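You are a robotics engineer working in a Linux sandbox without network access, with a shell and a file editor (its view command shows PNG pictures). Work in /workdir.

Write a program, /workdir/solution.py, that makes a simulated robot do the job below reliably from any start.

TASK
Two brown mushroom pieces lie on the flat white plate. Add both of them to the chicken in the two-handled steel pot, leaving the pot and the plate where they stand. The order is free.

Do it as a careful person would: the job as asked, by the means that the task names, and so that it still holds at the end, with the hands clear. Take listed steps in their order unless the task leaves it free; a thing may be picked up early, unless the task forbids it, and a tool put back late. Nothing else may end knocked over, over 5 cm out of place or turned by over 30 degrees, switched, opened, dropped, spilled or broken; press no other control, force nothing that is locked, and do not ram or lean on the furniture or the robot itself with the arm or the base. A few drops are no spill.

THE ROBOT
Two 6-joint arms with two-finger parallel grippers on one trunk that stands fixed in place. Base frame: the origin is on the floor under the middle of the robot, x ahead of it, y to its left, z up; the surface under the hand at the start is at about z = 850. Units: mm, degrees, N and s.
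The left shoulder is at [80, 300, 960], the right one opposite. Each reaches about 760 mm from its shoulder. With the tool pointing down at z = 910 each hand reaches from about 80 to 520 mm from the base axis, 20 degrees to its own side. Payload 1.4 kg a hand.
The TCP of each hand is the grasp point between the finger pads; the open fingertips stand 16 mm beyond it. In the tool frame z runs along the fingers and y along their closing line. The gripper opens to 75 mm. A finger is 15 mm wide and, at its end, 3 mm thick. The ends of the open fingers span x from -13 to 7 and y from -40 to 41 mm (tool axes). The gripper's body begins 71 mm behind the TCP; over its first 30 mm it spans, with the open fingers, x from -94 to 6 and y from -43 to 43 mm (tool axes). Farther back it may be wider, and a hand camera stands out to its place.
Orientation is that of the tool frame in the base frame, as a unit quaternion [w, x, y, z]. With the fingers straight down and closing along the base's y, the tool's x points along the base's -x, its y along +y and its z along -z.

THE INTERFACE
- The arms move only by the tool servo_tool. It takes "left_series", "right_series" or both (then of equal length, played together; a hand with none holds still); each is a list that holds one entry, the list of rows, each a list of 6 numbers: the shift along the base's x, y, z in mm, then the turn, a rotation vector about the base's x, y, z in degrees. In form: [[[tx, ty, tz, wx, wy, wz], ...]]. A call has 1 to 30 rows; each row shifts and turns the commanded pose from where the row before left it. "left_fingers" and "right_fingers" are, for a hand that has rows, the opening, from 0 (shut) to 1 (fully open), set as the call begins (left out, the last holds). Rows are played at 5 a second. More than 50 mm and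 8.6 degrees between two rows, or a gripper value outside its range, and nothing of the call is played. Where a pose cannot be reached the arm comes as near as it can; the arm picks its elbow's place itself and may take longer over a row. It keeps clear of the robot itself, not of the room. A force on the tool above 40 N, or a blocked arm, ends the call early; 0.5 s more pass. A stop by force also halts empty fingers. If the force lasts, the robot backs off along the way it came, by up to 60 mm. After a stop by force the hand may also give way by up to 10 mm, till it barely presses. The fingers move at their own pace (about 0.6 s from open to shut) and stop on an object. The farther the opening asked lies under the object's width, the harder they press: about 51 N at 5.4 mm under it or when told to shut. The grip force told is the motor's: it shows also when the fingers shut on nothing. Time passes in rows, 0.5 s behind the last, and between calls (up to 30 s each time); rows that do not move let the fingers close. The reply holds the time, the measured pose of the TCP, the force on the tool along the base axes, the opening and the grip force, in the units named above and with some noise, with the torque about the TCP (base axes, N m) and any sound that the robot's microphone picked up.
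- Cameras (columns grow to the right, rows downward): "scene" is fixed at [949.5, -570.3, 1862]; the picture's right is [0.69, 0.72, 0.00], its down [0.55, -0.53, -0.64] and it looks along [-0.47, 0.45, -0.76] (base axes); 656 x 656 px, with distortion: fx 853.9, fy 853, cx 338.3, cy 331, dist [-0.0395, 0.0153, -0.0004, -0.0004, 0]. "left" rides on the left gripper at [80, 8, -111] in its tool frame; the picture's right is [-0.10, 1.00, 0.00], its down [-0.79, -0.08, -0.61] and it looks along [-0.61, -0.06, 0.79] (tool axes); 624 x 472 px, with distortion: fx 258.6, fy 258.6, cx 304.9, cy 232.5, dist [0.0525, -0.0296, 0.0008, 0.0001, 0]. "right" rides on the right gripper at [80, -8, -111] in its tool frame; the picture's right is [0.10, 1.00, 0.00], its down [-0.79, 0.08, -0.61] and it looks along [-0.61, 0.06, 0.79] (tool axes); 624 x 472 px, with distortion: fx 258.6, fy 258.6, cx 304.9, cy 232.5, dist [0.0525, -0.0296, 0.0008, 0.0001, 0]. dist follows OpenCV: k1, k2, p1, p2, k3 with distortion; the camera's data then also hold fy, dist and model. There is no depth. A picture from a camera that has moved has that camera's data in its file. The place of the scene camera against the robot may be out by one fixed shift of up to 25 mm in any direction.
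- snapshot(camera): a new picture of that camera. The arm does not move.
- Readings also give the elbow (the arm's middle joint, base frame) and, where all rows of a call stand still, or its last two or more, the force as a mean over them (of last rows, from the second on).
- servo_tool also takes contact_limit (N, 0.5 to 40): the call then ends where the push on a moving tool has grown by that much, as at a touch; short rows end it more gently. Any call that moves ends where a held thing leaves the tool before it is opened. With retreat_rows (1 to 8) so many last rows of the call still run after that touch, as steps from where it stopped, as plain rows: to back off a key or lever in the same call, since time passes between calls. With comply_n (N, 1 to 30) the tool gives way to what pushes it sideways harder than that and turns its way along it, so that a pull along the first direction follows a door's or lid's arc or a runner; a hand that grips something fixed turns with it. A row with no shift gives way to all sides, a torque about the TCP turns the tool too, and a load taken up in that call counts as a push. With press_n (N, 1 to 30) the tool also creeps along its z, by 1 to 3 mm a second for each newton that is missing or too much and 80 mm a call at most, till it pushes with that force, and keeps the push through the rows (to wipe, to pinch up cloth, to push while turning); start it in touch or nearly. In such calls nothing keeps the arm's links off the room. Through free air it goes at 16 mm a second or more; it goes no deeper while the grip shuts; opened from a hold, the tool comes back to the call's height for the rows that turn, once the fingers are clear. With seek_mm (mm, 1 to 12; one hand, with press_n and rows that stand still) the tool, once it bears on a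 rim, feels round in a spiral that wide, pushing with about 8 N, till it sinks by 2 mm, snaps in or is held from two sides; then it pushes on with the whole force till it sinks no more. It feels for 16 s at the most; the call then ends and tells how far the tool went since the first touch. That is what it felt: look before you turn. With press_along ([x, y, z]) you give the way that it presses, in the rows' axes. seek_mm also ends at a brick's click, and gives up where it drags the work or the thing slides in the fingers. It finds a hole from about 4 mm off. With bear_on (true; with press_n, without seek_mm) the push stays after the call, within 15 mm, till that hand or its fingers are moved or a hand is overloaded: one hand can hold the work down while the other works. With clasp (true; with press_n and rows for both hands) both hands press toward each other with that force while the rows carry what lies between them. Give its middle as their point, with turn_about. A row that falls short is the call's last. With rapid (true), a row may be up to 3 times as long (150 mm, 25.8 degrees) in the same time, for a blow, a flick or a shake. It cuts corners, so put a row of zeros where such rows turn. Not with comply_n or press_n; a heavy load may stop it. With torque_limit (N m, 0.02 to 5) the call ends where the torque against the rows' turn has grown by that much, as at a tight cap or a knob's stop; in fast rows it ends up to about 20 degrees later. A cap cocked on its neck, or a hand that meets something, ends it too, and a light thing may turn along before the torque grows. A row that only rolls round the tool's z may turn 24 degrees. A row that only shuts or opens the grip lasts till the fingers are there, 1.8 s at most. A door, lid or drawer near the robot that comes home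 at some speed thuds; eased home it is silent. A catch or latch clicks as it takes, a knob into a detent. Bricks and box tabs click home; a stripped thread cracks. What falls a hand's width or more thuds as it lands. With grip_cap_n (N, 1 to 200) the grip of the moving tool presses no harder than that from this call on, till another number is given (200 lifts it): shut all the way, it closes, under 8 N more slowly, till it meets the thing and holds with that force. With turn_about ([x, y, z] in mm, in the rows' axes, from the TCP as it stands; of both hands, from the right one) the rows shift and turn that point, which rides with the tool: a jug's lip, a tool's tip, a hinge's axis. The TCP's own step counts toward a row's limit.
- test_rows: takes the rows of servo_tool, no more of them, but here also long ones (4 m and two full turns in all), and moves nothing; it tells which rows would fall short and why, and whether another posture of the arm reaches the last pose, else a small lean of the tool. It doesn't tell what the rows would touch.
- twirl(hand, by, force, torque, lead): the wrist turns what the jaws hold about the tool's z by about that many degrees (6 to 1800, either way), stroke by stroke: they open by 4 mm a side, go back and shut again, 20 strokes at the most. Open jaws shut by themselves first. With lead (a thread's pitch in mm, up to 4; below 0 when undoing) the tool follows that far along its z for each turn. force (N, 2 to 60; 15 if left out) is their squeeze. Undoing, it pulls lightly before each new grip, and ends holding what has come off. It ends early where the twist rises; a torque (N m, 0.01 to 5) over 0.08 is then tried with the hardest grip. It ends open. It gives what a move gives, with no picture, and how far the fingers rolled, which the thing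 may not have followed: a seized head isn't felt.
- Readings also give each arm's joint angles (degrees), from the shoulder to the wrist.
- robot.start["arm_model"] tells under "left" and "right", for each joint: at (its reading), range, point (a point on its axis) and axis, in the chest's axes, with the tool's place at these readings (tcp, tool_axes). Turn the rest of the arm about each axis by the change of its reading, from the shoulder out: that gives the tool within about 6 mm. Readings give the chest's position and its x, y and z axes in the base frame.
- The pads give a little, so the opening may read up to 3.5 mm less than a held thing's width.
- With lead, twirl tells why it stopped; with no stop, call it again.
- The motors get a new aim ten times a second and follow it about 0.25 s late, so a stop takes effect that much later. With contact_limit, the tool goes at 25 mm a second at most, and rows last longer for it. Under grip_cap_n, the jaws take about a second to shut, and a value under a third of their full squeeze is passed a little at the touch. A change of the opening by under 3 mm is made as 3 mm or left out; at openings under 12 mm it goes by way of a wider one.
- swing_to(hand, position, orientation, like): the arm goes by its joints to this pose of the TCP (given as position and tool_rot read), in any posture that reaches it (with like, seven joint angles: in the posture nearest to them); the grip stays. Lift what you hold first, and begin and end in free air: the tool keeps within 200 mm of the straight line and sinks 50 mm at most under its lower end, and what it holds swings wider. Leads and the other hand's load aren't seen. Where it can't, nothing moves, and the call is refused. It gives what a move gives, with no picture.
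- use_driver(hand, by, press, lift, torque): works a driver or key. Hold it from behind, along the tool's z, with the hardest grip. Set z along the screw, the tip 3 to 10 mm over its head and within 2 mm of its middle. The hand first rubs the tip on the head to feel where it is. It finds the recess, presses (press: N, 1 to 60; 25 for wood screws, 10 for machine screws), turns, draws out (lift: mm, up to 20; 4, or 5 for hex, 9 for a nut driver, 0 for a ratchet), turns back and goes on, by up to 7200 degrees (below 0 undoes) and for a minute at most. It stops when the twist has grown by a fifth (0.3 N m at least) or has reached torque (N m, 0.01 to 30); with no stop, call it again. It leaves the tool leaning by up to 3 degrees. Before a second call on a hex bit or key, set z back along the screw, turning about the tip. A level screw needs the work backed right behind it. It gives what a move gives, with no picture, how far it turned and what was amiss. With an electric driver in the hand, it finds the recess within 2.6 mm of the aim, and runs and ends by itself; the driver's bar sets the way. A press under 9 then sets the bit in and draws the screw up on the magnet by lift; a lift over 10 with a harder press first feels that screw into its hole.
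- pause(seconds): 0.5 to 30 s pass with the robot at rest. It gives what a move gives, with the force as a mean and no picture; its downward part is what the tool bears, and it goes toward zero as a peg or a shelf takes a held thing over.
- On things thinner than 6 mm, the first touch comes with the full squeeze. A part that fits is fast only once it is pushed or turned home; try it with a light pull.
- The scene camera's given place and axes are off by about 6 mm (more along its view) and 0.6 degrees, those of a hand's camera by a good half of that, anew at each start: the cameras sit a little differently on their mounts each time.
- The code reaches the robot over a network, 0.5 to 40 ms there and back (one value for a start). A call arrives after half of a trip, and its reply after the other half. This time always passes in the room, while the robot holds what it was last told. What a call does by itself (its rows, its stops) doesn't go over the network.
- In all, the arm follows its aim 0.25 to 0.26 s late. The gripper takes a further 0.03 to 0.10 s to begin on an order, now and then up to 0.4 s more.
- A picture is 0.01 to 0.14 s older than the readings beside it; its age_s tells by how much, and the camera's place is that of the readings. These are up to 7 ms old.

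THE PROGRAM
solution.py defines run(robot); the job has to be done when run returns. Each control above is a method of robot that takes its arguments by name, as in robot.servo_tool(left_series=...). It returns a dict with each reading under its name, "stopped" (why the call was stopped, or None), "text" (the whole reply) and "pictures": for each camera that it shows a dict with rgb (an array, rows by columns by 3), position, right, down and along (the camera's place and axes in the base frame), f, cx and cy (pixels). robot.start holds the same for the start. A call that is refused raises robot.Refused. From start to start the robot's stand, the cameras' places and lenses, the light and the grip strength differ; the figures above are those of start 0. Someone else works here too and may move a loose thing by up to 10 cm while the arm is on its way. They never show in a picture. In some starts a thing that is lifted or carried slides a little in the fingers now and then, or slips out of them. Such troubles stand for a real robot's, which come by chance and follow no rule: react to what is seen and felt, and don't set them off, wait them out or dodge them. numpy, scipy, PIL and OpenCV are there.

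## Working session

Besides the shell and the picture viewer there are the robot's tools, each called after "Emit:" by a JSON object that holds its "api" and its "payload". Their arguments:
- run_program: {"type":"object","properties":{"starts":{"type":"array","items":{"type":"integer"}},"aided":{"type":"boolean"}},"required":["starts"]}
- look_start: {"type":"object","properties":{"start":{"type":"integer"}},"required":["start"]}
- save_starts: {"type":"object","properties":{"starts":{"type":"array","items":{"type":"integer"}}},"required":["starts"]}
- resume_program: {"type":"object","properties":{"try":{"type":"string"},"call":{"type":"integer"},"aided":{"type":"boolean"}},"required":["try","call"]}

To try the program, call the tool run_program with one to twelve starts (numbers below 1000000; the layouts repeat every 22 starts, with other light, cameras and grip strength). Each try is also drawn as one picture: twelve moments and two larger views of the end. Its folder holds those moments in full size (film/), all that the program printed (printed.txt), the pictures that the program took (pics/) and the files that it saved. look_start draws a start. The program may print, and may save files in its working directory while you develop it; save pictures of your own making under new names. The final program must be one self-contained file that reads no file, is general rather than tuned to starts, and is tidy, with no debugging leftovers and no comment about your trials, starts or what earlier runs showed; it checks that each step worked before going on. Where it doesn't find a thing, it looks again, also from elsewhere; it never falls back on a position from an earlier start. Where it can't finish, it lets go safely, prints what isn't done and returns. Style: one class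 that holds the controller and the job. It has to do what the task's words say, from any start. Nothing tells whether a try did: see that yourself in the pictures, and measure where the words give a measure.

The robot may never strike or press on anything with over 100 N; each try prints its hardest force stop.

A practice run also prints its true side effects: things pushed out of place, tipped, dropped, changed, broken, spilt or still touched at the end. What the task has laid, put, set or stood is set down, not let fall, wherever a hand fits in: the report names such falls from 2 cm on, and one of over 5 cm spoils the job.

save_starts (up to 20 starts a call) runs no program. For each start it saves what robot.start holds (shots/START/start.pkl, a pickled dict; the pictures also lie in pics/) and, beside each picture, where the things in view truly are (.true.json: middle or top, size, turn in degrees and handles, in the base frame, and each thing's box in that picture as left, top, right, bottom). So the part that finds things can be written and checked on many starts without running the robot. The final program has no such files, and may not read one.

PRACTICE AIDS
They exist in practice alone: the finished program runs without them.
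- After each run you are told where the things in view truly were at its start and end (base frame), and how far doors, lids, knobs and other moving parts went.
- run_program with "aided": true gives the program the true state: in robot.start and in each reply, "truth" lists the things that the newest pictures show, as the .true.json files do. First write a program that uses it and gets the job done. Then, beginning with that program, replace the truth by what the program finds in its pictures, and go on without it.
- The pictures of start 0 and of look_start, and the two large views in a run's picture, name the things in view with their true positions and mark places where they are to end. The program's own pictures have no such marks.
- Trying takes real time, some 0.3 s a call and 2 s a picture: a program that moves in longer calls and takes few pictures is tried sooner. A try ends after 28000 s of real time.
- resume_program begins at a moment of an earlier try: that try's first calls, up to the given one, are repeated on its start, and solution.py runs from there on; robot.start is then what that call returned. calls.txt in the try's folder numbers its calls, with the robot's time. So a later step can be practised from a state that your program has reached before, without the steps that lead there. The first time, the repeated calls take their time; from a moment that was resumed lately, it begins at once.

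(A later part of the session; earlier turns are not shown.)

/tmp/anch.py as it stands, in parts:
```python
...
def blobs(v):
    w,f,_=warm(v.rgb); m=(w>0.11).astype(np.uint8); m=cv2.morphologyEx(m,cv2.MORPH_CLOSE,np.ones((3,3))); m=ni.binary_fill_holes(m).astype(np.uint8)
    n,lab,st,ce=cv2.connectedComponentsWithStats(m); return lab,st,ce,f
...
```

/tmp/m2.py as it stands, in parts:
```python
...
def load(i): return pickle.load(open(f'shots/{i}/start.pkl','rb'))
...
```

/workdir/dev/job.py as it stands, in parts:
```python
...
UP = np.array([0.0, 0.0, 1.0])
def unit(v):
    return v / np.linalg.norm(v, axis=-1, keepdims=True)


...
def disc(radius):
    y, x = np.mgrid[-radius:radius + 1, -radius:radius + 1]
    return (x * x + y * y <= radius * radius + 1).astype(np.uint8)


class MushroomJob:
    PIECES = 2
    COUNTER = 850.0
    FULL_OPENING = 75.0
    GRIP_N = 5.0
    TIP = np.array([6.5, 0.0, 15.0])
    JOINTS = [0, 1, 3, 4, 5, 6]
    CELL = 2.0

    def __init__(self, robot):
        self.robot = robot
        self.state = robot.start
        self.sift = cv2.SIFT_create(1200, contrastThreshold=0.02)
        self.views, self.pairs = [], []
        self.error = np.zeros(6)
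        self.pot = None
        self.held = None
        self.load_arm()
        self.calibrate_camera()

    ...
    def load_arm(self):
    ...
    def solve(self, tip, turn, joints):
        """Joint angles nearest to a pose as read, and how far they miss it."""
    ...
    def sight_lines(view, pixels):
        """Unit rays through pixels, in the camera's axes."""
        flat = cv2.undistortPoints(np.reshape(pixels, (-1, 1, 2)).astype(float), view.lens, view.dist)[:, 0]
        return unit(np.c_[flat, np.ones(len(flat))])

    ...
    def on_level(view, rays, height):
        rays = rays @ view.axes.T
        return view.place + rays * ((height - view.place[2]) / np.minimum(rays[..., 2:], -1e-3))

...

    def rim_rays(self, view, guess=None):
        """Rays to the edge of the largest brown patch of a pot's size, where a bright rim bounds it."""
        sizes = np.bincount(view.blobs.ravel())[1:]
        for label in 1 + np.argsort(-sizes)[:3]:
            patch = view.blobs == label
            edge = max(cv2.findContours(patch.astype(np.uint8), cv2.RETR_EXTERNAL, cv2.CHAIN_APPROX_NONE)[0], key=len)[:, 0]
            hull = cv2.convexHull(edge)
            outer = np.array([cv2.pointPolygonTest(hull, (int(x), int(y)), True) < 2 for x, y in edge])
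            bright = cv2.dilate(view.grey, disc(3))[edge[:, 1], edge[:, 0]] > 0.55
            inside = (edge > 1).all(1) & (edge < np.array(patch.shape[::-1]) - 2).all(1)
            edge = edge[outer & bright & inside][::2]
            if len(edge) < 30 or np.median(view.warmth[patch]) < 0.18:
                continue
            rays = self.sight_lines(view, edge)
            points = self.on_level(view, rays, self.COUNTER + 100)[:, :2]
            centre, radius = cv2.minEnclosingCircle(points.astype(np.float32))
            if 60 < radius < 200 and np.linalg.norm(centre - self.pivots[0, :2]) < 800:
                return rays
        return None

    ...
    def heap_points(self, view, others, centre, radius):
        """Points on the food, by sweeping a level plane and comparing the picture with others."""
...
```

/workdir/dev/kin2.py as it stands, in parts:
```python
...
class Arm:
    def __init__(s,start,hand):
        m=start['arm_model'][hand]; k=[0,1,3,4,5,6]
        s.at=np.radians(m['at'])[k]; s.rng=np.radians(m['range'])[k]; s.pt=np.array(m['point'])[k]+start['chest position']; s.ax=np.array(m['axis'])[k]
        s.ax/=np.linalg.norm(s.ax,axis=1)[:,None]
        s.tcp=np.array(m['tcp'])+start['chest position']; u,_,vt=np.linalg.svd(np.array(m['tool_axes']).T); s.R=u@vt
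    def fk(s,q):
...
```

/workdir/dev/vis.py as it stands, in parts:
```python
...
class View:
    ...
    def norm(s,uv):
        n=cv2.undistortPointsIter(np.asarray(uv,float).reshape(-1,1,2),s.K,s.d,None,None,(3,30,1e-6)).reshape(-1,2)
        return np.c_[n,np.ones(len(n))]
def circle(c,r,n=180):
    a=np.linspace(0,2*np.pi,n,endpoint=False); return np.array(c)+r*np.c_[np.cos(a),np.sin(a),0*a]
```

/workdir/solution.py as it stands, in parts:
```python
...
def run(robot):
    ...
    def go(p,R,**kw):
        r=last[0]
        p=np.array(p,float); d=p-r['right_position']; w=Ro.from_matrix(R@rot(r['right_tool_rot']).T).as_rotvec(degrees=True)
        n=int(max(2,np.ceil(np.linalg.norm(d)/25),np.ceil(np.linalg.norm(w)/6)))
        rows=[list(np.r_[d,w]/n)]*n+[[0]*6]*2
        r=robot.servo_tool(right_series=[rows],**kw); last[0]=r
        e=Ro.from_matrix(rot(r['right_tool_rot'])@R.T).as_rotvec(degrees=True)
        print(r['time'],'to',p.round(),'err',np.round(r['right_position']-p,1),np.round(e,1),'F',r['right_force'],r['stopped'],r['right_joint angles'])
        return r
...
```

View /tmp/s.png

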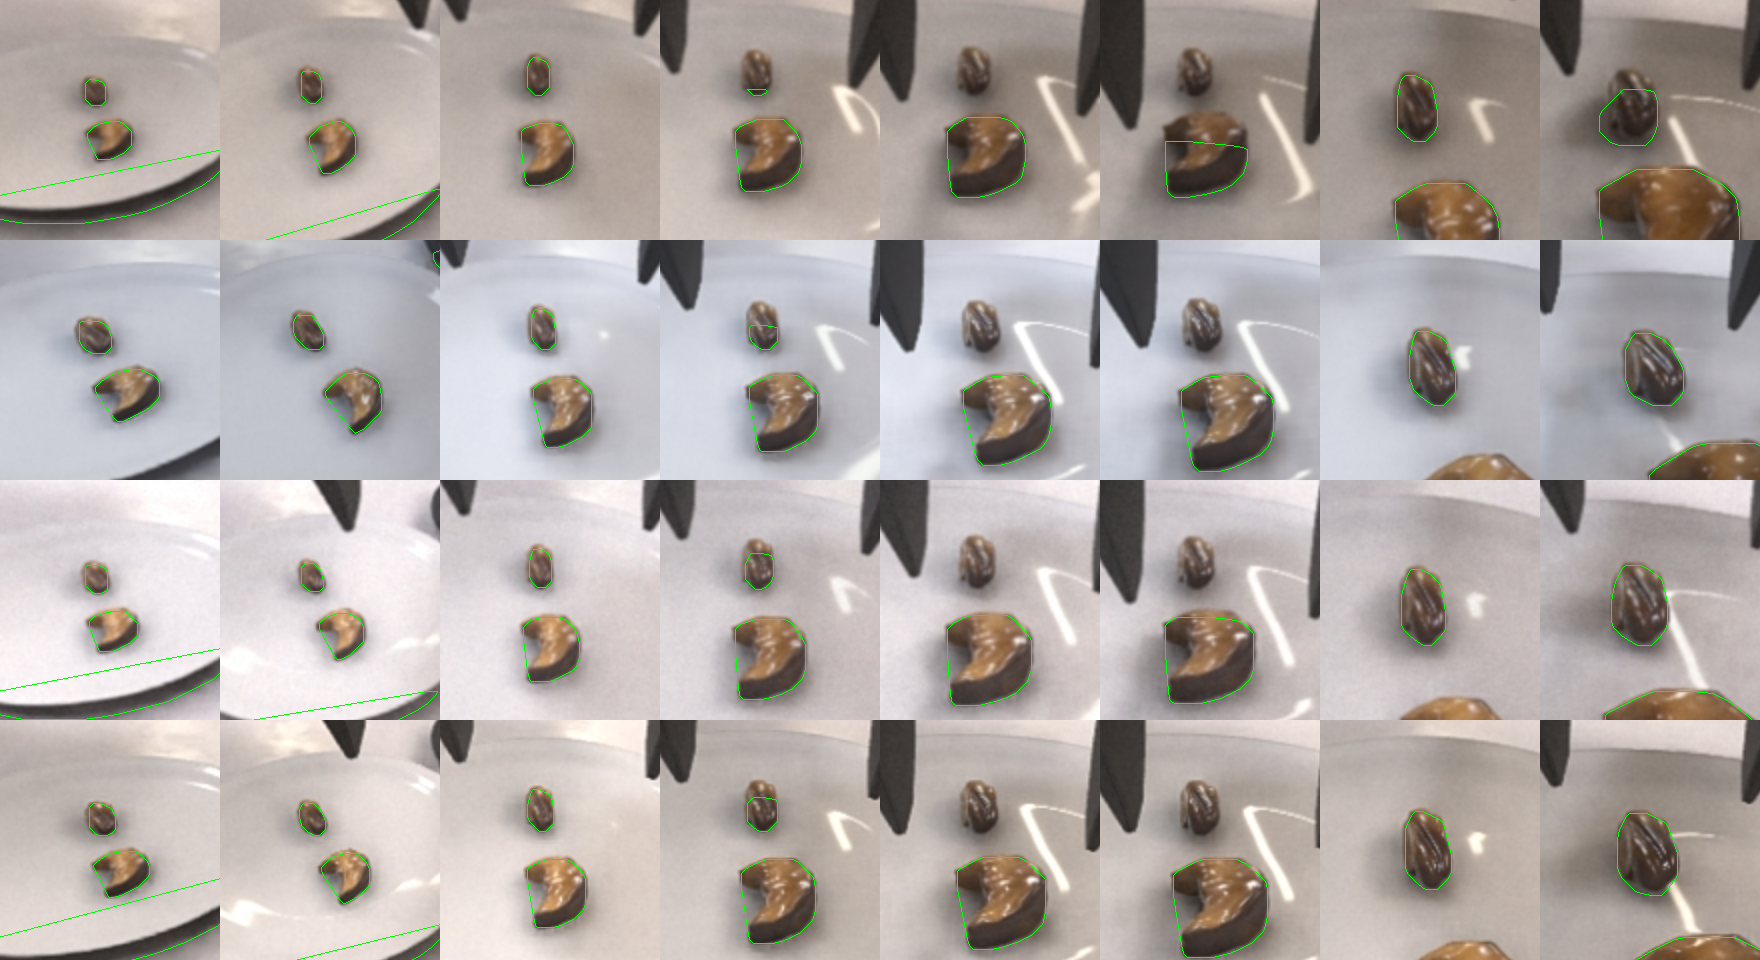

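```bash
cd /workdir && python3 - <<'EOF'
s=open('dev/job.py').read()
s=s.replace("def rim_rays(self, view, guess=None):","def rim_rays(self, view):")
s=s.replace("""    COUNTER = 850.0
""","""    COUNTER = 850.0
    LYING = 863.0
""")
s+='''
    # ---- the pieces

    def sightings(self, view):
        """Dark brown patches of a piece's size that lie alone on something light, outside the pot."""
        ground = cv2.medianBlur((200 * np.minimum(view.grey, 1.0)).astype(np.uint8), 15)
        ground = cv2.morphologyEx(ground, cv2.MORPH_CLOSE, np.ones((91, 91), np.uint8)) / 200
        dark = (view.grey * (1 - 3 * np.maximum(view.warmth, 0)) < 0.4 * ground).astype(np.uint8)
        labels, found = ndimage.label(cv2.morphologyEx(dark, cv2.MORPH_CLOSE, disc(1)))[0], []
        for label, box in enumerate(ndimage.find_objects(labels), 1):
            if not all(6 < side.start < side.stop < size - 6 for side, size in zip(box, labels.shape)):
                continue
            box = tuple(slice(side.start - 6, side.stop + 6) for side in box)
            patch = (labels[box] == label).astype(np.uint8)
            if not 20 < patch.sum() < 12000 or np.percentile(view.warmth[box][patch > 0], 70) < 0.08:
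                continue
            cv2.fillConvexPoly(patch, cv2.convexHull(cv2.findNonZero(patch)), 1)
            ring = cv2.dilate(patch, disc(6)) > cv2.dilate(patch, disc(2))
            rays = self.sight_lines(view, np.argwhere(patch)[:, ::-1] + (box[1].start, box[0].start))
            ray = unit(np.average(rays, 0, rays[:, 2] ** 3))
            point = self.on_level(view, ray, self.LYING)
            spread = np.cov(rays.T, aweights=rays[:, 2] ** 3)
            width, length = 4 * np.sqrt(np.abs(np.linalg.eigvalsh(spread)[1:])) * np.linalg.norm(point - view.place)
            way = np.linspace(self.on_level(view, ray, self.pot.centre[2]), point, 20) - self.pot.centre
            if (8 < width < 45 and 11 < length < 70 and np.linalg.norm(point - self.pivots[0]) < 800
                    and np.median(view.grey[box][ring]) > 0.45 and np.median(view.warmth[box][ring]) < 0.08
                    and np.linalg.norm(way[:, :2], axis=1).min() > self.pot.radius):
                found.append(SimpleNamespace(view=view, ray=ray, spread=spread, point=point))
        return found

    def locate(self, sighting):
        """A piece's middle and shape, from one sighting and those earlier ones that agree with it."""
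        def cone(seen, centre):
            ray = seen.view.axes @ seen.ray
            return (np.eye(3) - np.outer(ray, ray)) / (0.5 + 0.005 * np.linalg.norm(centre - seen.view.place)) ** 2

        weight = np.outer(UP, UP) / 4.0 ** 2 + cone(sighting, sighting.point)
        centre, used = sighting.point, [sighting]
        for view in self.views[:self.untouched_since - 1 if self.untouched_since else None:-1]:
            options = []
            for seen in view.pieces if view is not sighting.view else []:
                own = cone(seen, centre)
                merged = np.linalg.solve(weight + own, weight @ centre + own @ view.place)
                strain = (merged - centre) @ weight @ (merged - centre) + (merged - view.place) @ own @ (merged - view.place)
                options.append((strain, merged, weight + own, seen))
            if options and min(o[0] for o in options) < 7:
                _, centre, weight, seen = min(options, key=lambda o: o[0])
                used.append(seen)
        return SimpleNamespace(centre=centre, shape=self.fit_shape(used, centre), seen=len(used))

    @staticmethod
    def fit_shape(sightings, centre):
        """Second moments of the level ellipsoid whose outlines are like those seen."""
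        parts = np.zeros((4, 3, 3))
        parts[0, 0, 0] = parts[1, 1, 1] = parts[2, 2, 2] = parts[3, 0, 1] = parts[3, 1, 0] = 1
        rows, values = [np.diag([0.02, 0.02, 0.5, 0.02])], [np.array([0.7, 0.7, 7.0, 0.0])]
        for seen in sightings:
            distance, ray = np.linalg.norm(centre - seen.view.place), seen.view.axes @ seen.ray
            across = (np.eye(3) - np.outer(ray, ray)) * 150 / distance
            rows.append((across @ parts @ across).reshape(4, 9).T)
            values.append((seen.view.axes @ seen.spread @ seen.view.axes.T).ravel() * 150 ** 2)
        return np.tensordot(np.linalg.lstsq(np.vstack(rows), np.concatenate(values), rcond=None)[0], parts, 1)
'''
s=s.replace("""        self.held = None
        self.load_arm()""","""        self.held = None
        self.untouched_since = 0
        self.load_arm()""")
open('dev/job.py','w').write(s)
EOF
cat > /tmp/t3.py <<'EOF'
import sys,time,pickle; sys.path.insert(0,'/workdir/dev')
from job import *
np.set_printoptions(precision=1,suppress=True,linewidth=200)
for n in (0,1,7,11,14,20):
    s,log=pickle.load(open(f'runs/004_start{n}/log.pkl','rb'))
    ms=sorted([np.array(t['centre']) for t in s['truth'] if t['name'].startswith('mush')],key=lambda c:c[1])
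    V,P,c,r=pickle.load(open(f'/tmp/v{n}.pkl','rb'))
    J=MushroomJob(SimpleNamespace(start=s)); J.pot=SimpleNamespace(centre=c,radius=r)
    t=time.time()
    for v in V: v.pieces=J.sightings(v)
    print(n,[len(v.pieces) for v in V],round((time.time()-t)/20,3), 'scene',[ (p.point-ms[0]) for p in J.sightings(J.view(s['pictures']['scene']))])
    for k,m in ((8,0),(9,0),(10,0),(11,0),(12,0),(13,1),(14,1),(15,1),(16,1)):
        J.views=V[:k+1]; sg=min(V[k].pieces,key=lambda p:np.linalg.norm(p.point-ms[m])); p=J.locate(sg)
        w,e=np.linalg.eigh(p.shape[:2,:2])
        print('   ',k,'level',sg.point-ms[m],'est',p.centre-ms[m],p.seen,'size',4*np.sqrt(np.abs(np.r_[w,p.shape[2,2]])),'axis',round(np.degrees(np.arctan2(e[1,1],e[0,1]))%180))
EOF
python3 /tmp/t3.py
```

```text
0 [2, 2, 2, 0, 2, 2, 0, 2, 2, 2, 2, 2, 2, 2, 2, 2, 2, 2, 0, 0] 0.019 scene [array([40.1, 43.7,  1. ]), array([ 37.9, -16.3,   1. ])]
    8 level [-2.7  4.1  1. ] est [-2.4  4.6  0.7] 7 size [26.  39.2 15.1] axis 80
    9 level [-2.4  4.2  1. ] est [-2.4  4.6  0.7] 8 size [26.  39.5 15.1] axis 81
    10 level [-2.3  4.4  1. ] est [-2.4  4.6  0.7] 9 size [26.4 40.9 15.4] axis 80
    11 level [-2.4  4.7  1. ] est [-2.4  4.4  0.9] 10 size [26.6 41.7 16.1] axis 79
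    12 level [-2.1  4.9  1. ] est [-2.4  4.2  1.1] 11 size [26.6 41.9 17.1] axis 78
    13 level [-3.2  6.8  0. ] est [-3.3  6.1  0.7] 12 size [14.2 34.8 15.7] axis 87
    14 level [-3.1  6.8  0. ] est [-3.3  6.   0.7] 13 size [14.6 35.8 15.7] axis 86
    15 level [-3.6  6.6  0. ] est [-3.3  6.2  0.5] 14 size [15.1 36.2 16.4] axis 85
    16 level [-4.   5.7  0. ] est [-3.3  6.9  0. ] 15 size [15.6 35.6 17.7] axis 84
1 [2, 2, 2, 1, 2, 0, 0, 0, 2, 2, 2, 2, 2, 2, 1, 2, 2, 2, 0, 0] 0.02 scene [array([ 1.5, 19.5,  1. ]), array([ 3.8, 78.7,  1. ])]
    8 level [-0.8 -3.8  1. ] est [ 1.2 -1.9 -2.1] 6 size [26.2 36.6 15.3] axis 79
    9 level [ 0.6 -5.9  1. ] est [ 1.3 -2.  -2.1] 7 size [26.5 37.7 15.4] axis 78
    10 level [ 0.6 -5.7  1. ] est [ 1.3 -2.  -2.1] 8 size [26.5 38.8 15.9] axis 78
    11 level [ 0.3 -6.4  1. ] est [ 1.4 -2.  -2.1] 9 size [26.8 39.5 16.7] axis 77
    12 level [ 0.2 -6.6  1. ] est [ 1.4 -2.  -2.2] 10 size [27.  39.9 17.1] axis 76
    13 level [ 0.1 -4.5  0. ] est [ 1.3 -0.  -3.5] 10 size [14.4 34.9 14.4] axis 83
    14 level [-0. -5.  0.] est [ 1.3 -0.2 -3.4] 11 size [14.9 35.7 14.2] axis 83
    15 level [-0.5 -6.9  0. ] est [ 1.4 -0.1 -3.5] 12 size [15.4 35.9 14.8] axis 84
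    16 level [-0.6 -6.8  0. ] est [ 1.4 -0.3 -3.3] 13 size [15.8 35.8 15.1] axis 84
7 [2, 2, 2, 1, 2, 1, 0, 1, 2, 2, 2, 2, 2, 2, 2, 2, 2, 2, 0, 0] 0.021 scene [array([-1.7, 74.8,  1. ]), array([ 0.9, 25.4,  1. ])]
    8 level [-1.5 -3.2  1. ] est [ 0.4 -1.3 -1.8] 7 size [26.8 37.6 15.3] axis 78
    9 level [-0.5 -4.4  1. ] est [ 0.4 -1.3 -1.8] 8 size [26.6 38.6 15.4] axis 78
    10 level [-0.9 -4.6  1. ] est [ 0.2 -1.4 -1.7] 9 size [26.8 39.4 15.7] axis 77
    11 level [-0.8 -4.5  1. ] est [ 0.1 -1.6 -1.5] 10 size [26.8 39.9 16.3] axis 76
    12 level [-0.7 -4.9  1. ] est [ 0.1 -1.7 -1.3] 11 size [26.9 39.9 16.9] axis 76
    13 level [-1.1 -3.1  0. ] est [-0.4 -0.8 -2.1] 11 size [14.2 34.6 15. ] axis 85
    14 level [-1.3 -3.4  0. ] est [-0.4 -0.7 -2.1] 12 size [14.7 35.1 15. ] axis 85
    15 level [-1.7 -4.7  0. ] est [-0.4 -0.7 -2.1] 13 size [15.1 35.1 15.4] axis 85
    16 level [-2.  -5.5  0. ] est [-0.4 -0.5 -2.3] 14 size [15.4 35.  15.6] axis 85
11 [2, 2, 2, 0, 2, 2, 0, 2, 2, 2, 2, 2, 2, 2, 1, 2, 2, 2, 0, 0] 0.02 scene [array([-2.1, 17.3,  1. ]), array([ -4.9, -40.7,   1. ])]
    8 level [-3.5 -5.   1. ] est [-1.9 -2.9 -1.2] 7 size [26.1 37.3 15.1] axis 80
    9 level [-2.5 -4.9  1. ] est [-1.9 -2.8 -1.2] 8 size [26.2 38.1 15.1] axis 79
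    10 level [-2.2 -5.   1. ] est [-1.9 -2.7 -1.2] 9 size [26.5 39.3 15.2] axis 79
    11 level [-2.4 -5.   1. ] est [-1.9 -2.9 -1. ] 10 size [26.8 40.  15.6] axis 78
    12 level [-2.5 -5.2  1. ] est [-2.  -3.1 -0.7] 11 size [26.9 40.2 16.5] axis 77
    13 level [-2.9 -3.8  0. ] est [-2.5 -1.8 -1.7] 12 size [14.1 34.1 15.5] axis 86
    14 level [-3.1 -4.4  0. ] est [-2.5 -1.9 -1.6] 13 size [14.5 34.7 15.4] axis 86
    15 level [-3.3 -4.5  0. ] est [-2.5 -1.9 -1.6] 14 size [15.1 34.8 15.8] axis 85
    16 level [-3.3 -3.7  0. ] est [-2.7 -2.2 -1.3] 15 size [15.4 34.6 16. ] axis 85
14 [2, 2, 2, 0, 2, 2, 0, 1, 2, 2, 2, 2, 2, 1, 1, 1, 2, 2, 0, 0] 0.02 scene [array([12.8, 59.4,  1. ]), array([ 9.9, -1.6,  1. ])]
    8 level [-1.6 -5.5  1. ] est [ 0.5 -3.7 -1.9] 6 size [26.2 38.2 15.1] axis 78
    9 level [-1. -6.  1.] est [ 0.3 -3.5 -1.9] 7 size [26.3 39.  15.2] axis 79
    10 level [-0.9 -6.5  1. ] est [ 0.2 -3.5 -1.9] 8 size [26.6 39.9 15.2] axis 77
    11 level [-1.3 -7.2  1. ] est [ 0.  -3.4 -1.8] 9 size [26.9 40.3 15.8] axis 77
    12 level [-1.2 -7.8  1. ] est [-0.  -3.3 -2. ] 10 size [27.  40.6 16.1] axis 76
    13 level [-1.3 -5.4  0. ] est [-0.2 -2.1 -3. ] 12 size [14.9 35.3 15.6] axis 85
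    14 level [-1.4 -6.   0. ] est [-0.2 -2.  -3.1] 13 size [15.2 35.8 15.5] axis 85
    15 level [-2.1 -7.1  0. ] est [-0.2 -1.7 -3.2] 14 size [15.8 36.  15.8] axis 85
    16 level [-2.2 -8.3  0. ] est [-0.2 -1.6 -3.4] 15 size [16.1 35.9 15.9] axis 85
20 [2, 2, 2, 1, 2, 2, 0, 2, 2, 2, 2, 2, 2, 2, 2, 2, 2, 2, 0, 0] 0.019 scene [array([10. , 16.6,  1. ]), array([13. , 75.1,  1. ])]
    8 level [-0.5 -0.9  1. ] est [ 1.1  1.3 -1.5] 8 size [26.3 38.5 15.2] axis 80
    9 level [-0.1 -1.5  1. ] est [ 1.   1.3 -1.5] 9 size [26.5 39.1 15.2] axis 79
    10 level [-0.1 -1.8  1. ] est [ 0.9  1.3 -1.6] 10 size [26.9 40.  15.4] axis 78
    11 level [-0.1 -1.3  1. ] est [ 0.8  1.2 -1.3] 11 size [27.1 40.7 16. ] axis 77
    12 level [-0.2 -1.8  1. ] est [ 0.7  1.1 -1.2] 12 size [27.3 40.8 16.4] axis 76
    13 level [-0.5 -0.1  0. ] est [ 0.1  1.8 -1.4] 12 size [15.  35.7 15.4] axis 86
    14 level [-0.5 -0.3  0. ] est [ 0.1  1.7 -1.3] 13 size [15.3 36.1 15.4] axis 85
    15 level [-0.7 -0.4  0. ] est [ 0.1  1.8 -1.3] 14 size [15.8 36.1 15.6] axis 85
    16 level [-0.9 -0.6  0. ] est [ 0.   1.8 -1.3] 15 size [16.  36.1 15.6] axis 85
```

```bash
cd /workdir && cat > /tmp/t2.py <<'EOF'
import sys,time,pickle; sys.path.insert(0,'/workdir/dev')
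from job import *
np.set_printoptions(precision=1,suppress=True,linewidth=200)
def heap_map(self, views, centre, radius):
    half = int(radius / self.CELL) + 1
    maps = np.full((len(views), 2 * half + 1, 2 * half + 1), np.nan)
    for heights, view in zip(maps, views):
        others = sorted(views, key=lambda v: np.linalg.norm(v.place - view.place))[1:3]
        points = self.heap_points(view, others, centre, radius)
        cells = np.round((points - centre)[:, :2] / self.CELL).astype(int) + half
        np.fmax.at(heights, tuple(cells.T), points[:, 2])
    unknown = np.isfinite(maps).sum(0) < 2
    heights = np.nanmedian(np.where(unknown, 0, maps), 0)
    nearest = ndimage.distance_transform_edt(unknown, return_distances=False, return_indices=True)
    return ndimage.median_filter(heights[tuple(nearest)], 3), unknown
def col(H,lo,hi):
    im=cv2.applyColorMap(np.clip((H-lo)/(hi-lo)*255,0,255).astype(np.uint8),cv2.COLORMAP_TURBO); im[H<1]=0
    return cv2.resize(im[::-1,::-1],(400,400),interpolation=cv2.INTER_NEAREST)
ims=[]
for n in (0,1,7,14):
    V,P,c,r=pickle.load(open(f'/tmp/v{n}.pkl','rb'))
    J=MushroomJob.__new__(MushroomJob); t=time.time()
    H,U=heap_map(J,[V[k] for k in (1,2,3,5,6,7)],c,r)
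    y,x=np.mgrid[-10:11,-10:11]*2.0
    touch=ndimage.grey_dilation(H,structure=-(x*x+y*y)/100,footprint=disc(10))
    rest=ndimage.grey_dilation(H,footprint=disc(3))
    fall=touch-ndimage.grey_erosion(rest,footprint=disc(11))
    h=len(H)//2
    print(n,time.time()-t)
    if n==0: print(H[h+10:h-36:-3,h+33:h-33:-3].round().astype(int)-900); print(fall[h+10:h-36:-3,h+33:h-33:-3].round().astype(int))
    for k in (17,18,19):
        v=V[k]; rays=J.rim_rays(v) if setattr(J,'pivots',np.array([[80,-300,960.]])) is None else 0
        print('  check',k,None if rays is None else (len(rays),np.percentile(np.abs(np.linalg.norm(J.on_level(v,rays,c[2])-c,axis=1)-r),[50,75,90])))
    ims.append(np.vstack([col(H*~U,870,940),col(fall+1,0,30)]))
cv2.imwrite('/tmp/h.png',np.hstack(ims))
EOF
python3 /tmp/t2.py
```

```text
0 1.5304484367370605
[[ 20  26  27  25  24  25  24  13   7   6   6   6  -4 -10  -9  -6  -4  -4  -5 -10  -2   2]
 [ 18  19  24  23  22  22  22  17   8   7   7   7   3  -4  -3  -3   4   1  -1 -12  -7   1]
 [ 18  18  20  22  20  20  20  16  11   8  10   8   4   2   1   2   6   6   4   2   1   1]
 [ 16  17  18  20  20  20  14  12  14  11  10   6   4   2   2   5   7   7   6   5   6   6]
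 [ 13  10  12  14  16  16   9   8  10  10   8   6   6   6   5   6   6   7   6   7   8  10]
 [  6   7   7  -2   8   6   7   7   8  12   8   4   4   3   4   6   5   6   7   9  10  12]
 [  2   2   0   0   1   4   4   4   6   8  -1  -5  -5  -1   4   5   6   7  10  10  11  13]
 [  4   5   2   2   2   2   4   4   4   4  -4  -5  -6  -2   2   5   5   8  12  13  13  16]
 [  6   6   5   4   2   3   4   6   4  -4  -3   0   0   0   2   5   6   9  16  18  18  18]
 [  6   6   6   4   1   2   6   7   4  -5  -2   0   2   4   4   6   8   9  16  19  19  18]
 [  6   6   6   1   1   2   6   7  -1  -1   0   1   4   6   7   8   8  10  13  19  19  18]
 [  4   6   5   4   0   1   4   4   0   2   2   3   7   8  10  12   8   8  14  16  19  19]
 [  4   4   2   2  -2   0   0  -2  -1   4   4   6   8   8  10  12  12   8  12  16  16  18]
 [  4   2   0   0  -2  -2  -8  -4   1   2   6   8   7   8  10  19  19  11  12  20  18  18]
 [ 50   7   0   0  -3 -11 -11  -8   0   4   6   9   8   8   8  21  24  24  16  16  20  51]
 [ 50  50   7  -4  -6 -10 -10  -9  -1 -16 -16  10   5   7  24  24  24  24  24  16  16  51]]
[[31 21 12 11  7 20 21 20 19 26 31 22 21 20 18 19 19 16 14 11 12 12]
 [24 19 12 11 10 17 19 18 18 18 26 23 22 21 19 18 17 14 12 11 13 12]
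 [20 20 19 19 15 17 16 17 16 16 14 19 18 20 17 16 13 12 11 14 14 14]
 [20 21 22 21 19 19 17 16 15 13 10 15 13 14 13 11 10 11 12 13 13 13]
 [16 18 18 19 19 18 17 15 14 19 16 15 12 10  9  7  6  6 10 13 13 13]
 [13 16 17 18 17 17 16 15 19 16 15 14 12 10  9 10  8  8 10 11 13 13]
 [11 12 14 16 15 15 14 15 15 15 14 13 12  8  8 14 11 11 12 12 10 11]
 [43  8 10 10 12 11 10  9 13 13 13 12 11  7 10 16 16 13 13 13 10  9]
 [45 20  3  3  9  4  7  7 11 12 12 11  8  9 13 16 15 14 15 13 10 35]
 [44 44  4  6  6  7  7  8  7  9  8  9 10 11 12 14 15 15 15 13 10 40]
 [47 45 24  7  7  8  9  9  8  6  8 10 11 17 16 15 14 13 13 12 42 37]
 [48 49 27  7 10 14 15 15 11  7  7  8 15 17 17 17 16 15 15 42 41 39]
 [50 51 50 52 13 14 14 14 14 12  9  9 18 19 18 17 17 16 39 42 42 39]
 [51 52 52 57 57 55 55 13 16 17 11  8 19 18 19 18 19 35 38 40 41 38]
 [51 53 57 60 59 58 57 56 27 47 44 39 45 42 42 42 37 35 38 39 37 36]
 [52 55 61 61 60 60 59 57 56 54 57 49 48 47 45 44 39 36 37 35 33 34]]
  check 17 (221, array([1. , 1.5, 2. ]))
  check 18 (285, array([0.5, 1. , 2.3]))
  check 19 (278, array([0.5, 1.6, 3.3]))
1 1.5479075908660889
  check 17 (205, array([0.8, 1.3, 2. ]))
  check 18 (288, array([0.6, 1.1, 2. ]))
  check 19 (310, array([0.8, 2.3, 3.5]))
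7 1.3678362369537354
  check 17 (214, array([0.8, 1.3, 1.9]))
  check 18 (293, array([0.7, 1. , 1.5]))
  check 19 (212, array([0.4, 0.8, 1.4]))
14 1.6074509620666504
  check 17 (231, array([0.8, 1.2, 1.7]))
  check 18 (274, array([0.6, 0.9, 1.5]))
  check 19 (292, array([0.3, 0.8, 1.8]))
```

View /tmp/h.png

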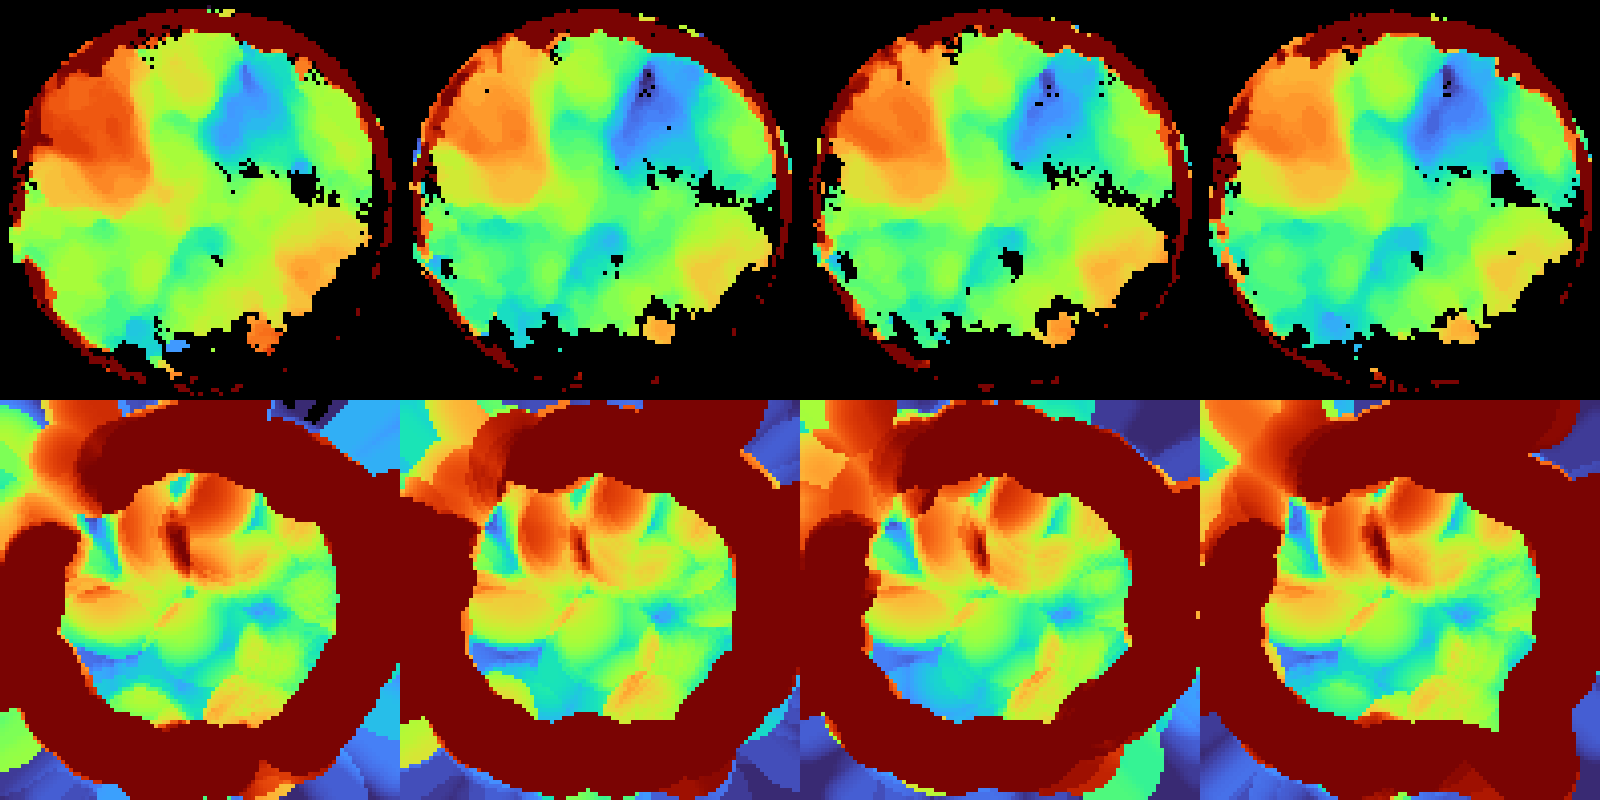

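```bash
cd /workdir && cat > dev/job.py <<'EOF'
"""Adds the two mushroom pieces on the plate to the chicken in the steel pot."""
from types import SimpleNamespace

import cv2
import numpy as np
from scipy import ndimage
from scipy.optimize import least_squares
from scipy.spatial.transform import Rotation

UP = np.array([0.0, 0.0, 1.0])


def unit(v):
    return v / np.linalg.norm(v, axis=-1, keepdims=True)


def level_gap(a, b):
    return np.linalg.norm((a - b)[..., :2], axis=-1)


def matrix(rotvec):
    return cv2.Rodrigues(np.asarray(rotvec, float))[0]


def rotvec(turn):
    return Rotation.from_matrix(turn).as_rotvec()


def heading(yaw):
    return np.array([np.cos(np.radians(yaw)), np.sin(np.radians(yaw)), 0.0])


def attitude(yaw, tilt, roll=0.0):
    """Tool axes: fingers down, swung forward by tilt towards yaw, rolled about themselves."""
    return Rotation.from_euler("ZYZ", [yaw, -tilt, roll], degrees=True).as_matrix() @ np.diag([-1.0, 1, -1])


def disc(radius):
    y, x = np.mgrid[-radius:radius + 1, -radius:radius + 1]
    return (x * x + y * y <= radius * radius + 1).astype(np.uint8)


class MushroomJob:
    """Poses are those of the right hand's fingertips, in mm in the base frame; a turn holds the tool's axes."""

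    PIECES = 2
    ATTEMPTS = 12
    COUNTER = 850.0
    LYING = COUNTER + 13                    # height of the middle of a piece that lies about
    FULL_OPENING = 75.0
    GRIP_N = 4.0
    TIP = np.array([6.5, 0.0, 15.0])        # the fingers' lowest corner, from the TCP in tool axes
    JOINTS = [0, 1, 3, 4, 5, 6]
    CELL = 2.0                              # mm a cell of the heap's height map
    APPROACH = (55, 95), (25, 55), (6, 24)  # behind and above the grasp
    SURVEY = ((110, 0, 27, 25), (80, -15, 29, 50), (70, -15, 29, 75),  # behind and beside the pot, tilt, roll
              (100, 10, 29, 0), (80, 15, 29, -40), (110, 30, 29, -10))

    def __init__(self, robot):
        self.robot = robot
        self.state = robot.start
        self.sift = cv2.SIFT_create(1200, contrastThreshold=0.02)
        self.views, self.pairs = [], []
        self.untouched_since = 0
        self.error = np.zeros(6)
        self.pot = self.plate = self.held = None
        self.stirred = True
        self.added = 0
        self.load_arm()
        self.calibrate_camera()

    # ---- the job

    def run(self):
        self.make_room()
        trouble = None
        for _ in range(self.ATTEMPTS):
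            try:
                if self.finished():
                    trouble = None
                    break
            except (RuntimeError, self.robot.Refused) as setback:
                trouble = setback
                print(f"Setback: {setback}")
                self.back_off()
        if self.held:
            self.put_back()
        self.clear_hand()
        if trouble or self.added < self.PIECES:
            print(f"Not done: {min(self.added, self.PIECES)} of {self.PIECES} pieces seen to be in the pot; "
                  f"{trouble or 'no other piece was found outside it'}.")
        else:
            print("Both mushroom pieces are in the pot.")

    def finished(self):
        """Adds the next piece to the pot, or tells that none is left outside."""
        if self.stirred:
            self.survey_pot()
        if not self.held:
            pieces = self.find_pieces()
            if not pieces:
                return True
            self.pick(pieces)
        self.set_down()
        return False

    def make_room(self):
        self.state = self.robot.servo_tool(left_series=[[[-10, 10, 20, 0, 0, 0]] * 6 + [[-5, 15, 0, 0, 0, 0]] * 4])
        self.back_off()

    def places(self, hints):
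        """Where to look: at the hints, then all round the shoulder."""
        yield from hints
        for yaw in (20, 50, -10, 75):
            yield self.pivots[0] + 520 * heading(yaw)

    def look_at(self, place):
        yaw = self.bearing(place)
        tip = self.pivots[0] + np.clip(level_gap(place, self.pivots[0]) - 80, 250, 520) * heading(yaw)
        self.travel(np.r_[tip[:2], self.safe_height() + 25], attitude(yaw, 27))
        return self.look()

    def find_pot(self):
        """The middle of the pot's rim, roughly."""
        if self.pot and self.pot_in_place(self.look()):
            return self.pot.centre
        view = self.look_from_outside()
        rays = self.rim_rays(view)
        hints = [] if rays is None else [self.fit_rim([(view, rays)])[0]]
        for place in self.places(hints):
            view = self.look_at(place - 70 * heading(self.bearing(place)))
            rays = self.rim_rays(view)
            if rays is not None:
                return self.fit_rim([(view, rays)])[0]
        raise RuntimeError("the pot is nowhere to be seen")

    def survey_pot(self):
        """Measures the rim and the heap of food, and counts a piece as added where the heap has grown."""
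        if not self.held:
            self.set_fingers(0)
        centre, views = self.find_pot(), []
        yaw = self.bearing(centre)
        for back, side, tilt, roll in self.SURVEY:
            tip = centre - back * heading(yaw) + side * heading(yaw + 90) + 95 * UP
            self.travel(tip, attitude(yaw, tilt, roll))
            views.append(self.look())
        rims = [(view, rays) for view in views if (rays := self.rim_rays(view)) is not None]
        if len(rims) < 3:
            raise RuntimeError("the pot's rim does not show")
        centre, radius, misfit = self.fit_rim(rims)
        if misfit > 2.0:
            raise RuntimeError("the pictures of the pot's rim disagree")
        before, self.pot = self.pot, SimpleNamespace(centre=centre, radius=radius)
        self.map_heap(views)
        if before and not self.held and self.growth(before) > 5.0:
            self.added += 1
        self.stirred = False

    def find_pieces(self):
        """The pieces outside the pot, the nearest first; looks further afield while one is missing."""
        self.set_fingers(self.FULL_OPENING)
        hints = [] if self.plate is None else [self.plate, (self.plate + self.pot.centre) / 2]
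        for view in self.views[-len(self.SURVEY):]:
            hints = [seen.point for seen in self.loose(view)[:1]] + hints[-2:]
        for place in hints:
            if found := self.loose(self.look_at(place)):
                return self.take_note(found)
        hints = [seen.point for seen in self.loose(self.look_from_outside())]
        for place in self.places(hints) if self.added < self.PIECES else hints:
            if found := self.loose(self.look_at(place)):
                return self.take_note(found)
        return []

    def take_note(self, sightings):
        pieces = sorted(map(self.locate, sightings), key=lambda piece: level_gap(piece.centre, self.pivots[0]))
        if self.plate is None:
            self.plate = np.mean([piece.centre for piece in pieces], 0)
        return pieces

    def pick(self, pieces):
        piece, yaw, turn = self.plan_grasp(pieces)
        self.set_fingers(self.breadth(piece, turn) + 24)
        for back, height in self.APPROACH:
            self.travel(self.grasp_point(piece, yaw) - back * heading(yaw) + height * UP, turn)
            seen = min(self.look().pieces, key=lambda seen: level_gap(seen.point, piece.centre), default=None)
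            if seen is None or level_gap(seen.point, piece.centre) > 16:
                self.untouched_since = len(self.views) - 1
                raise RuntimeError("the piece is no longer where it was")
            piece = self.locate(seen)
        grasp = self.grasp_point(piece, yaw)
        self.settle(grasp + 14 * UP, turn, height=6.0)
        self.settle(grasp, turn)
        self.untouched_since = len(self.views)
        self.set_fingers(0)
        if not self.gripping():
            raise RuntimeError("the fingers shut on nothing")
        tip, turn = self.pose()
        self.held = SimpleNamespace(tip=tip, turn=turn, overhang=max(0.0, tip[2] - piece.centre[2] + 7))
        self.move(tip + 50 * UP, turn, pace=15.0)

    def set_down(self):
        spot, turn = self.plan_set_down()
        self.travel(np.r_[spot[:2], self.safe_height()], turn)
        self.stirred = True
        if not self.pot_in_place(self.look()):
            raise RuntimeError("the pot is no longer where it was")
        self.move(spot + 22 * UP, turn, pace=15.0)
        self.look()
        self.settle(spot, turn)
        self.let_go()

    def let_go(self):
        """Opens a little, rises, and makes sure that nothing has come along."""
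        held, self.held = self.held, None
        self.set_fingers(self.state["right_gripper_width"] + 12)
        self.rise()
        self.set_fingers(0)
        if self.gripping():
            self.held = held
            raise RuntimeError("the piece has stayed between the fingers")

    def put_back(self):
        try:
            self.travel(self.held.tip + 25 * UP, self.held.turn)
            self.settle(self.held.tip, self.held.turn)
            self.let_go()
        except (RuntimeError, self.robot.Refused) as setback:
            print(f"The piece could not be put back: {setback}")

    def back_off(self):
        try:
            self.rise()
        except (RuntimeError, self.robot.Refused) as setback:
            print(f"The hand could not rise freely: {setback}")

    def clear_hand(self):
        yaw = self.bearing(self.pose()[0])
        try:
            self.travel(self.pivots[0] + 330 * heading(yaw) + 70 * UP, attitude(yaw, 15))
            self.set_fingers(self.FULL_OPENING)
        except (RuntimeError, self.robot.Refused) as setback:
            print(f"The hand could not draw back: {setback}")

    # ---- planning

    @staticmethod
    def breadth(piece, turn):
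        return 4 * np.sqrt(max(turn[:, 1] @ piece.shape @ turn[:, 1], 9.0))

    def grasp_point(self, piece, yaw):
        return piece.centre - 2.5 * heading(yaw) - 4.5 * UP

    def hand_points(self, tip, turn, opening):
        """Points on the outside of the fingers, the gripper's body and the camera."""
        half = opening / 2
        sides = ((0, half + 3, -6), (-12, half + 3, -6), (0, half + 13, -35), (-30, half + 13, -35), (0, half + 28, -75),
                 (-55, half + 28, -75), (0, 45, -90), (-50, 45, -90), (-100, 45, -90), (-100, 0, -90), (0, 0, -90))
        points = [(x, side * y, z) for x, y, z in sides for side in (-1, 1)]
        points += [self.mount + 15 * side * axis for axis in np.eye(3) for side in (-1, 1)]
        points += [self.mount * (share, share, 1) for share in (0.25, 0.5, 0.75)]
        return tip + np.array(points) @ turn.T

    def crowding(self, points):
        """A cost for hand points near the pot's wall or where its handles may be; endless if they would touch."""
        out, above = level_gap(points, self.pot.centre) - self.pot.radius - 3, points[..., 2] - self.pot.centre[2]
        wall = np.hypot(out, np.maximum(above, 0)).min()
        handles = np.hypot(np.maximum(np.abs(out - 28) - 28, 0), np.maximum(np.abs(above + 3) - 6, 0)).min()
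        return np.inf if wall < 10 else max(0, 22 - wall) + max(0, 12 - handles)

    def best_attitude(self, tip, cost):
        """The cheapest yaw and turn with which the arm reaches a point, or None."""
        yaws = self.bearing(tip) + np.arange(-70, 71, 7)
        options = sorted((cost(yaw, tilt), yaw, tilt) for yaw in yaws for tilt in range(14, 47, 4))
        for price, yaw, tilt in options:
            if price < np.inf and self.reaches(tip, attitude(yaw, tilt)):
                return yaw, attitude(yaw, tilt)
        return None

    def plan_grasp(self, pieces):
        """Takes a piece across its narrow side, with room for the hand all the way down."""
        for piece in pieces:
            def cost(yaw, tilt):
                turn = attitude(yaw, tilt)
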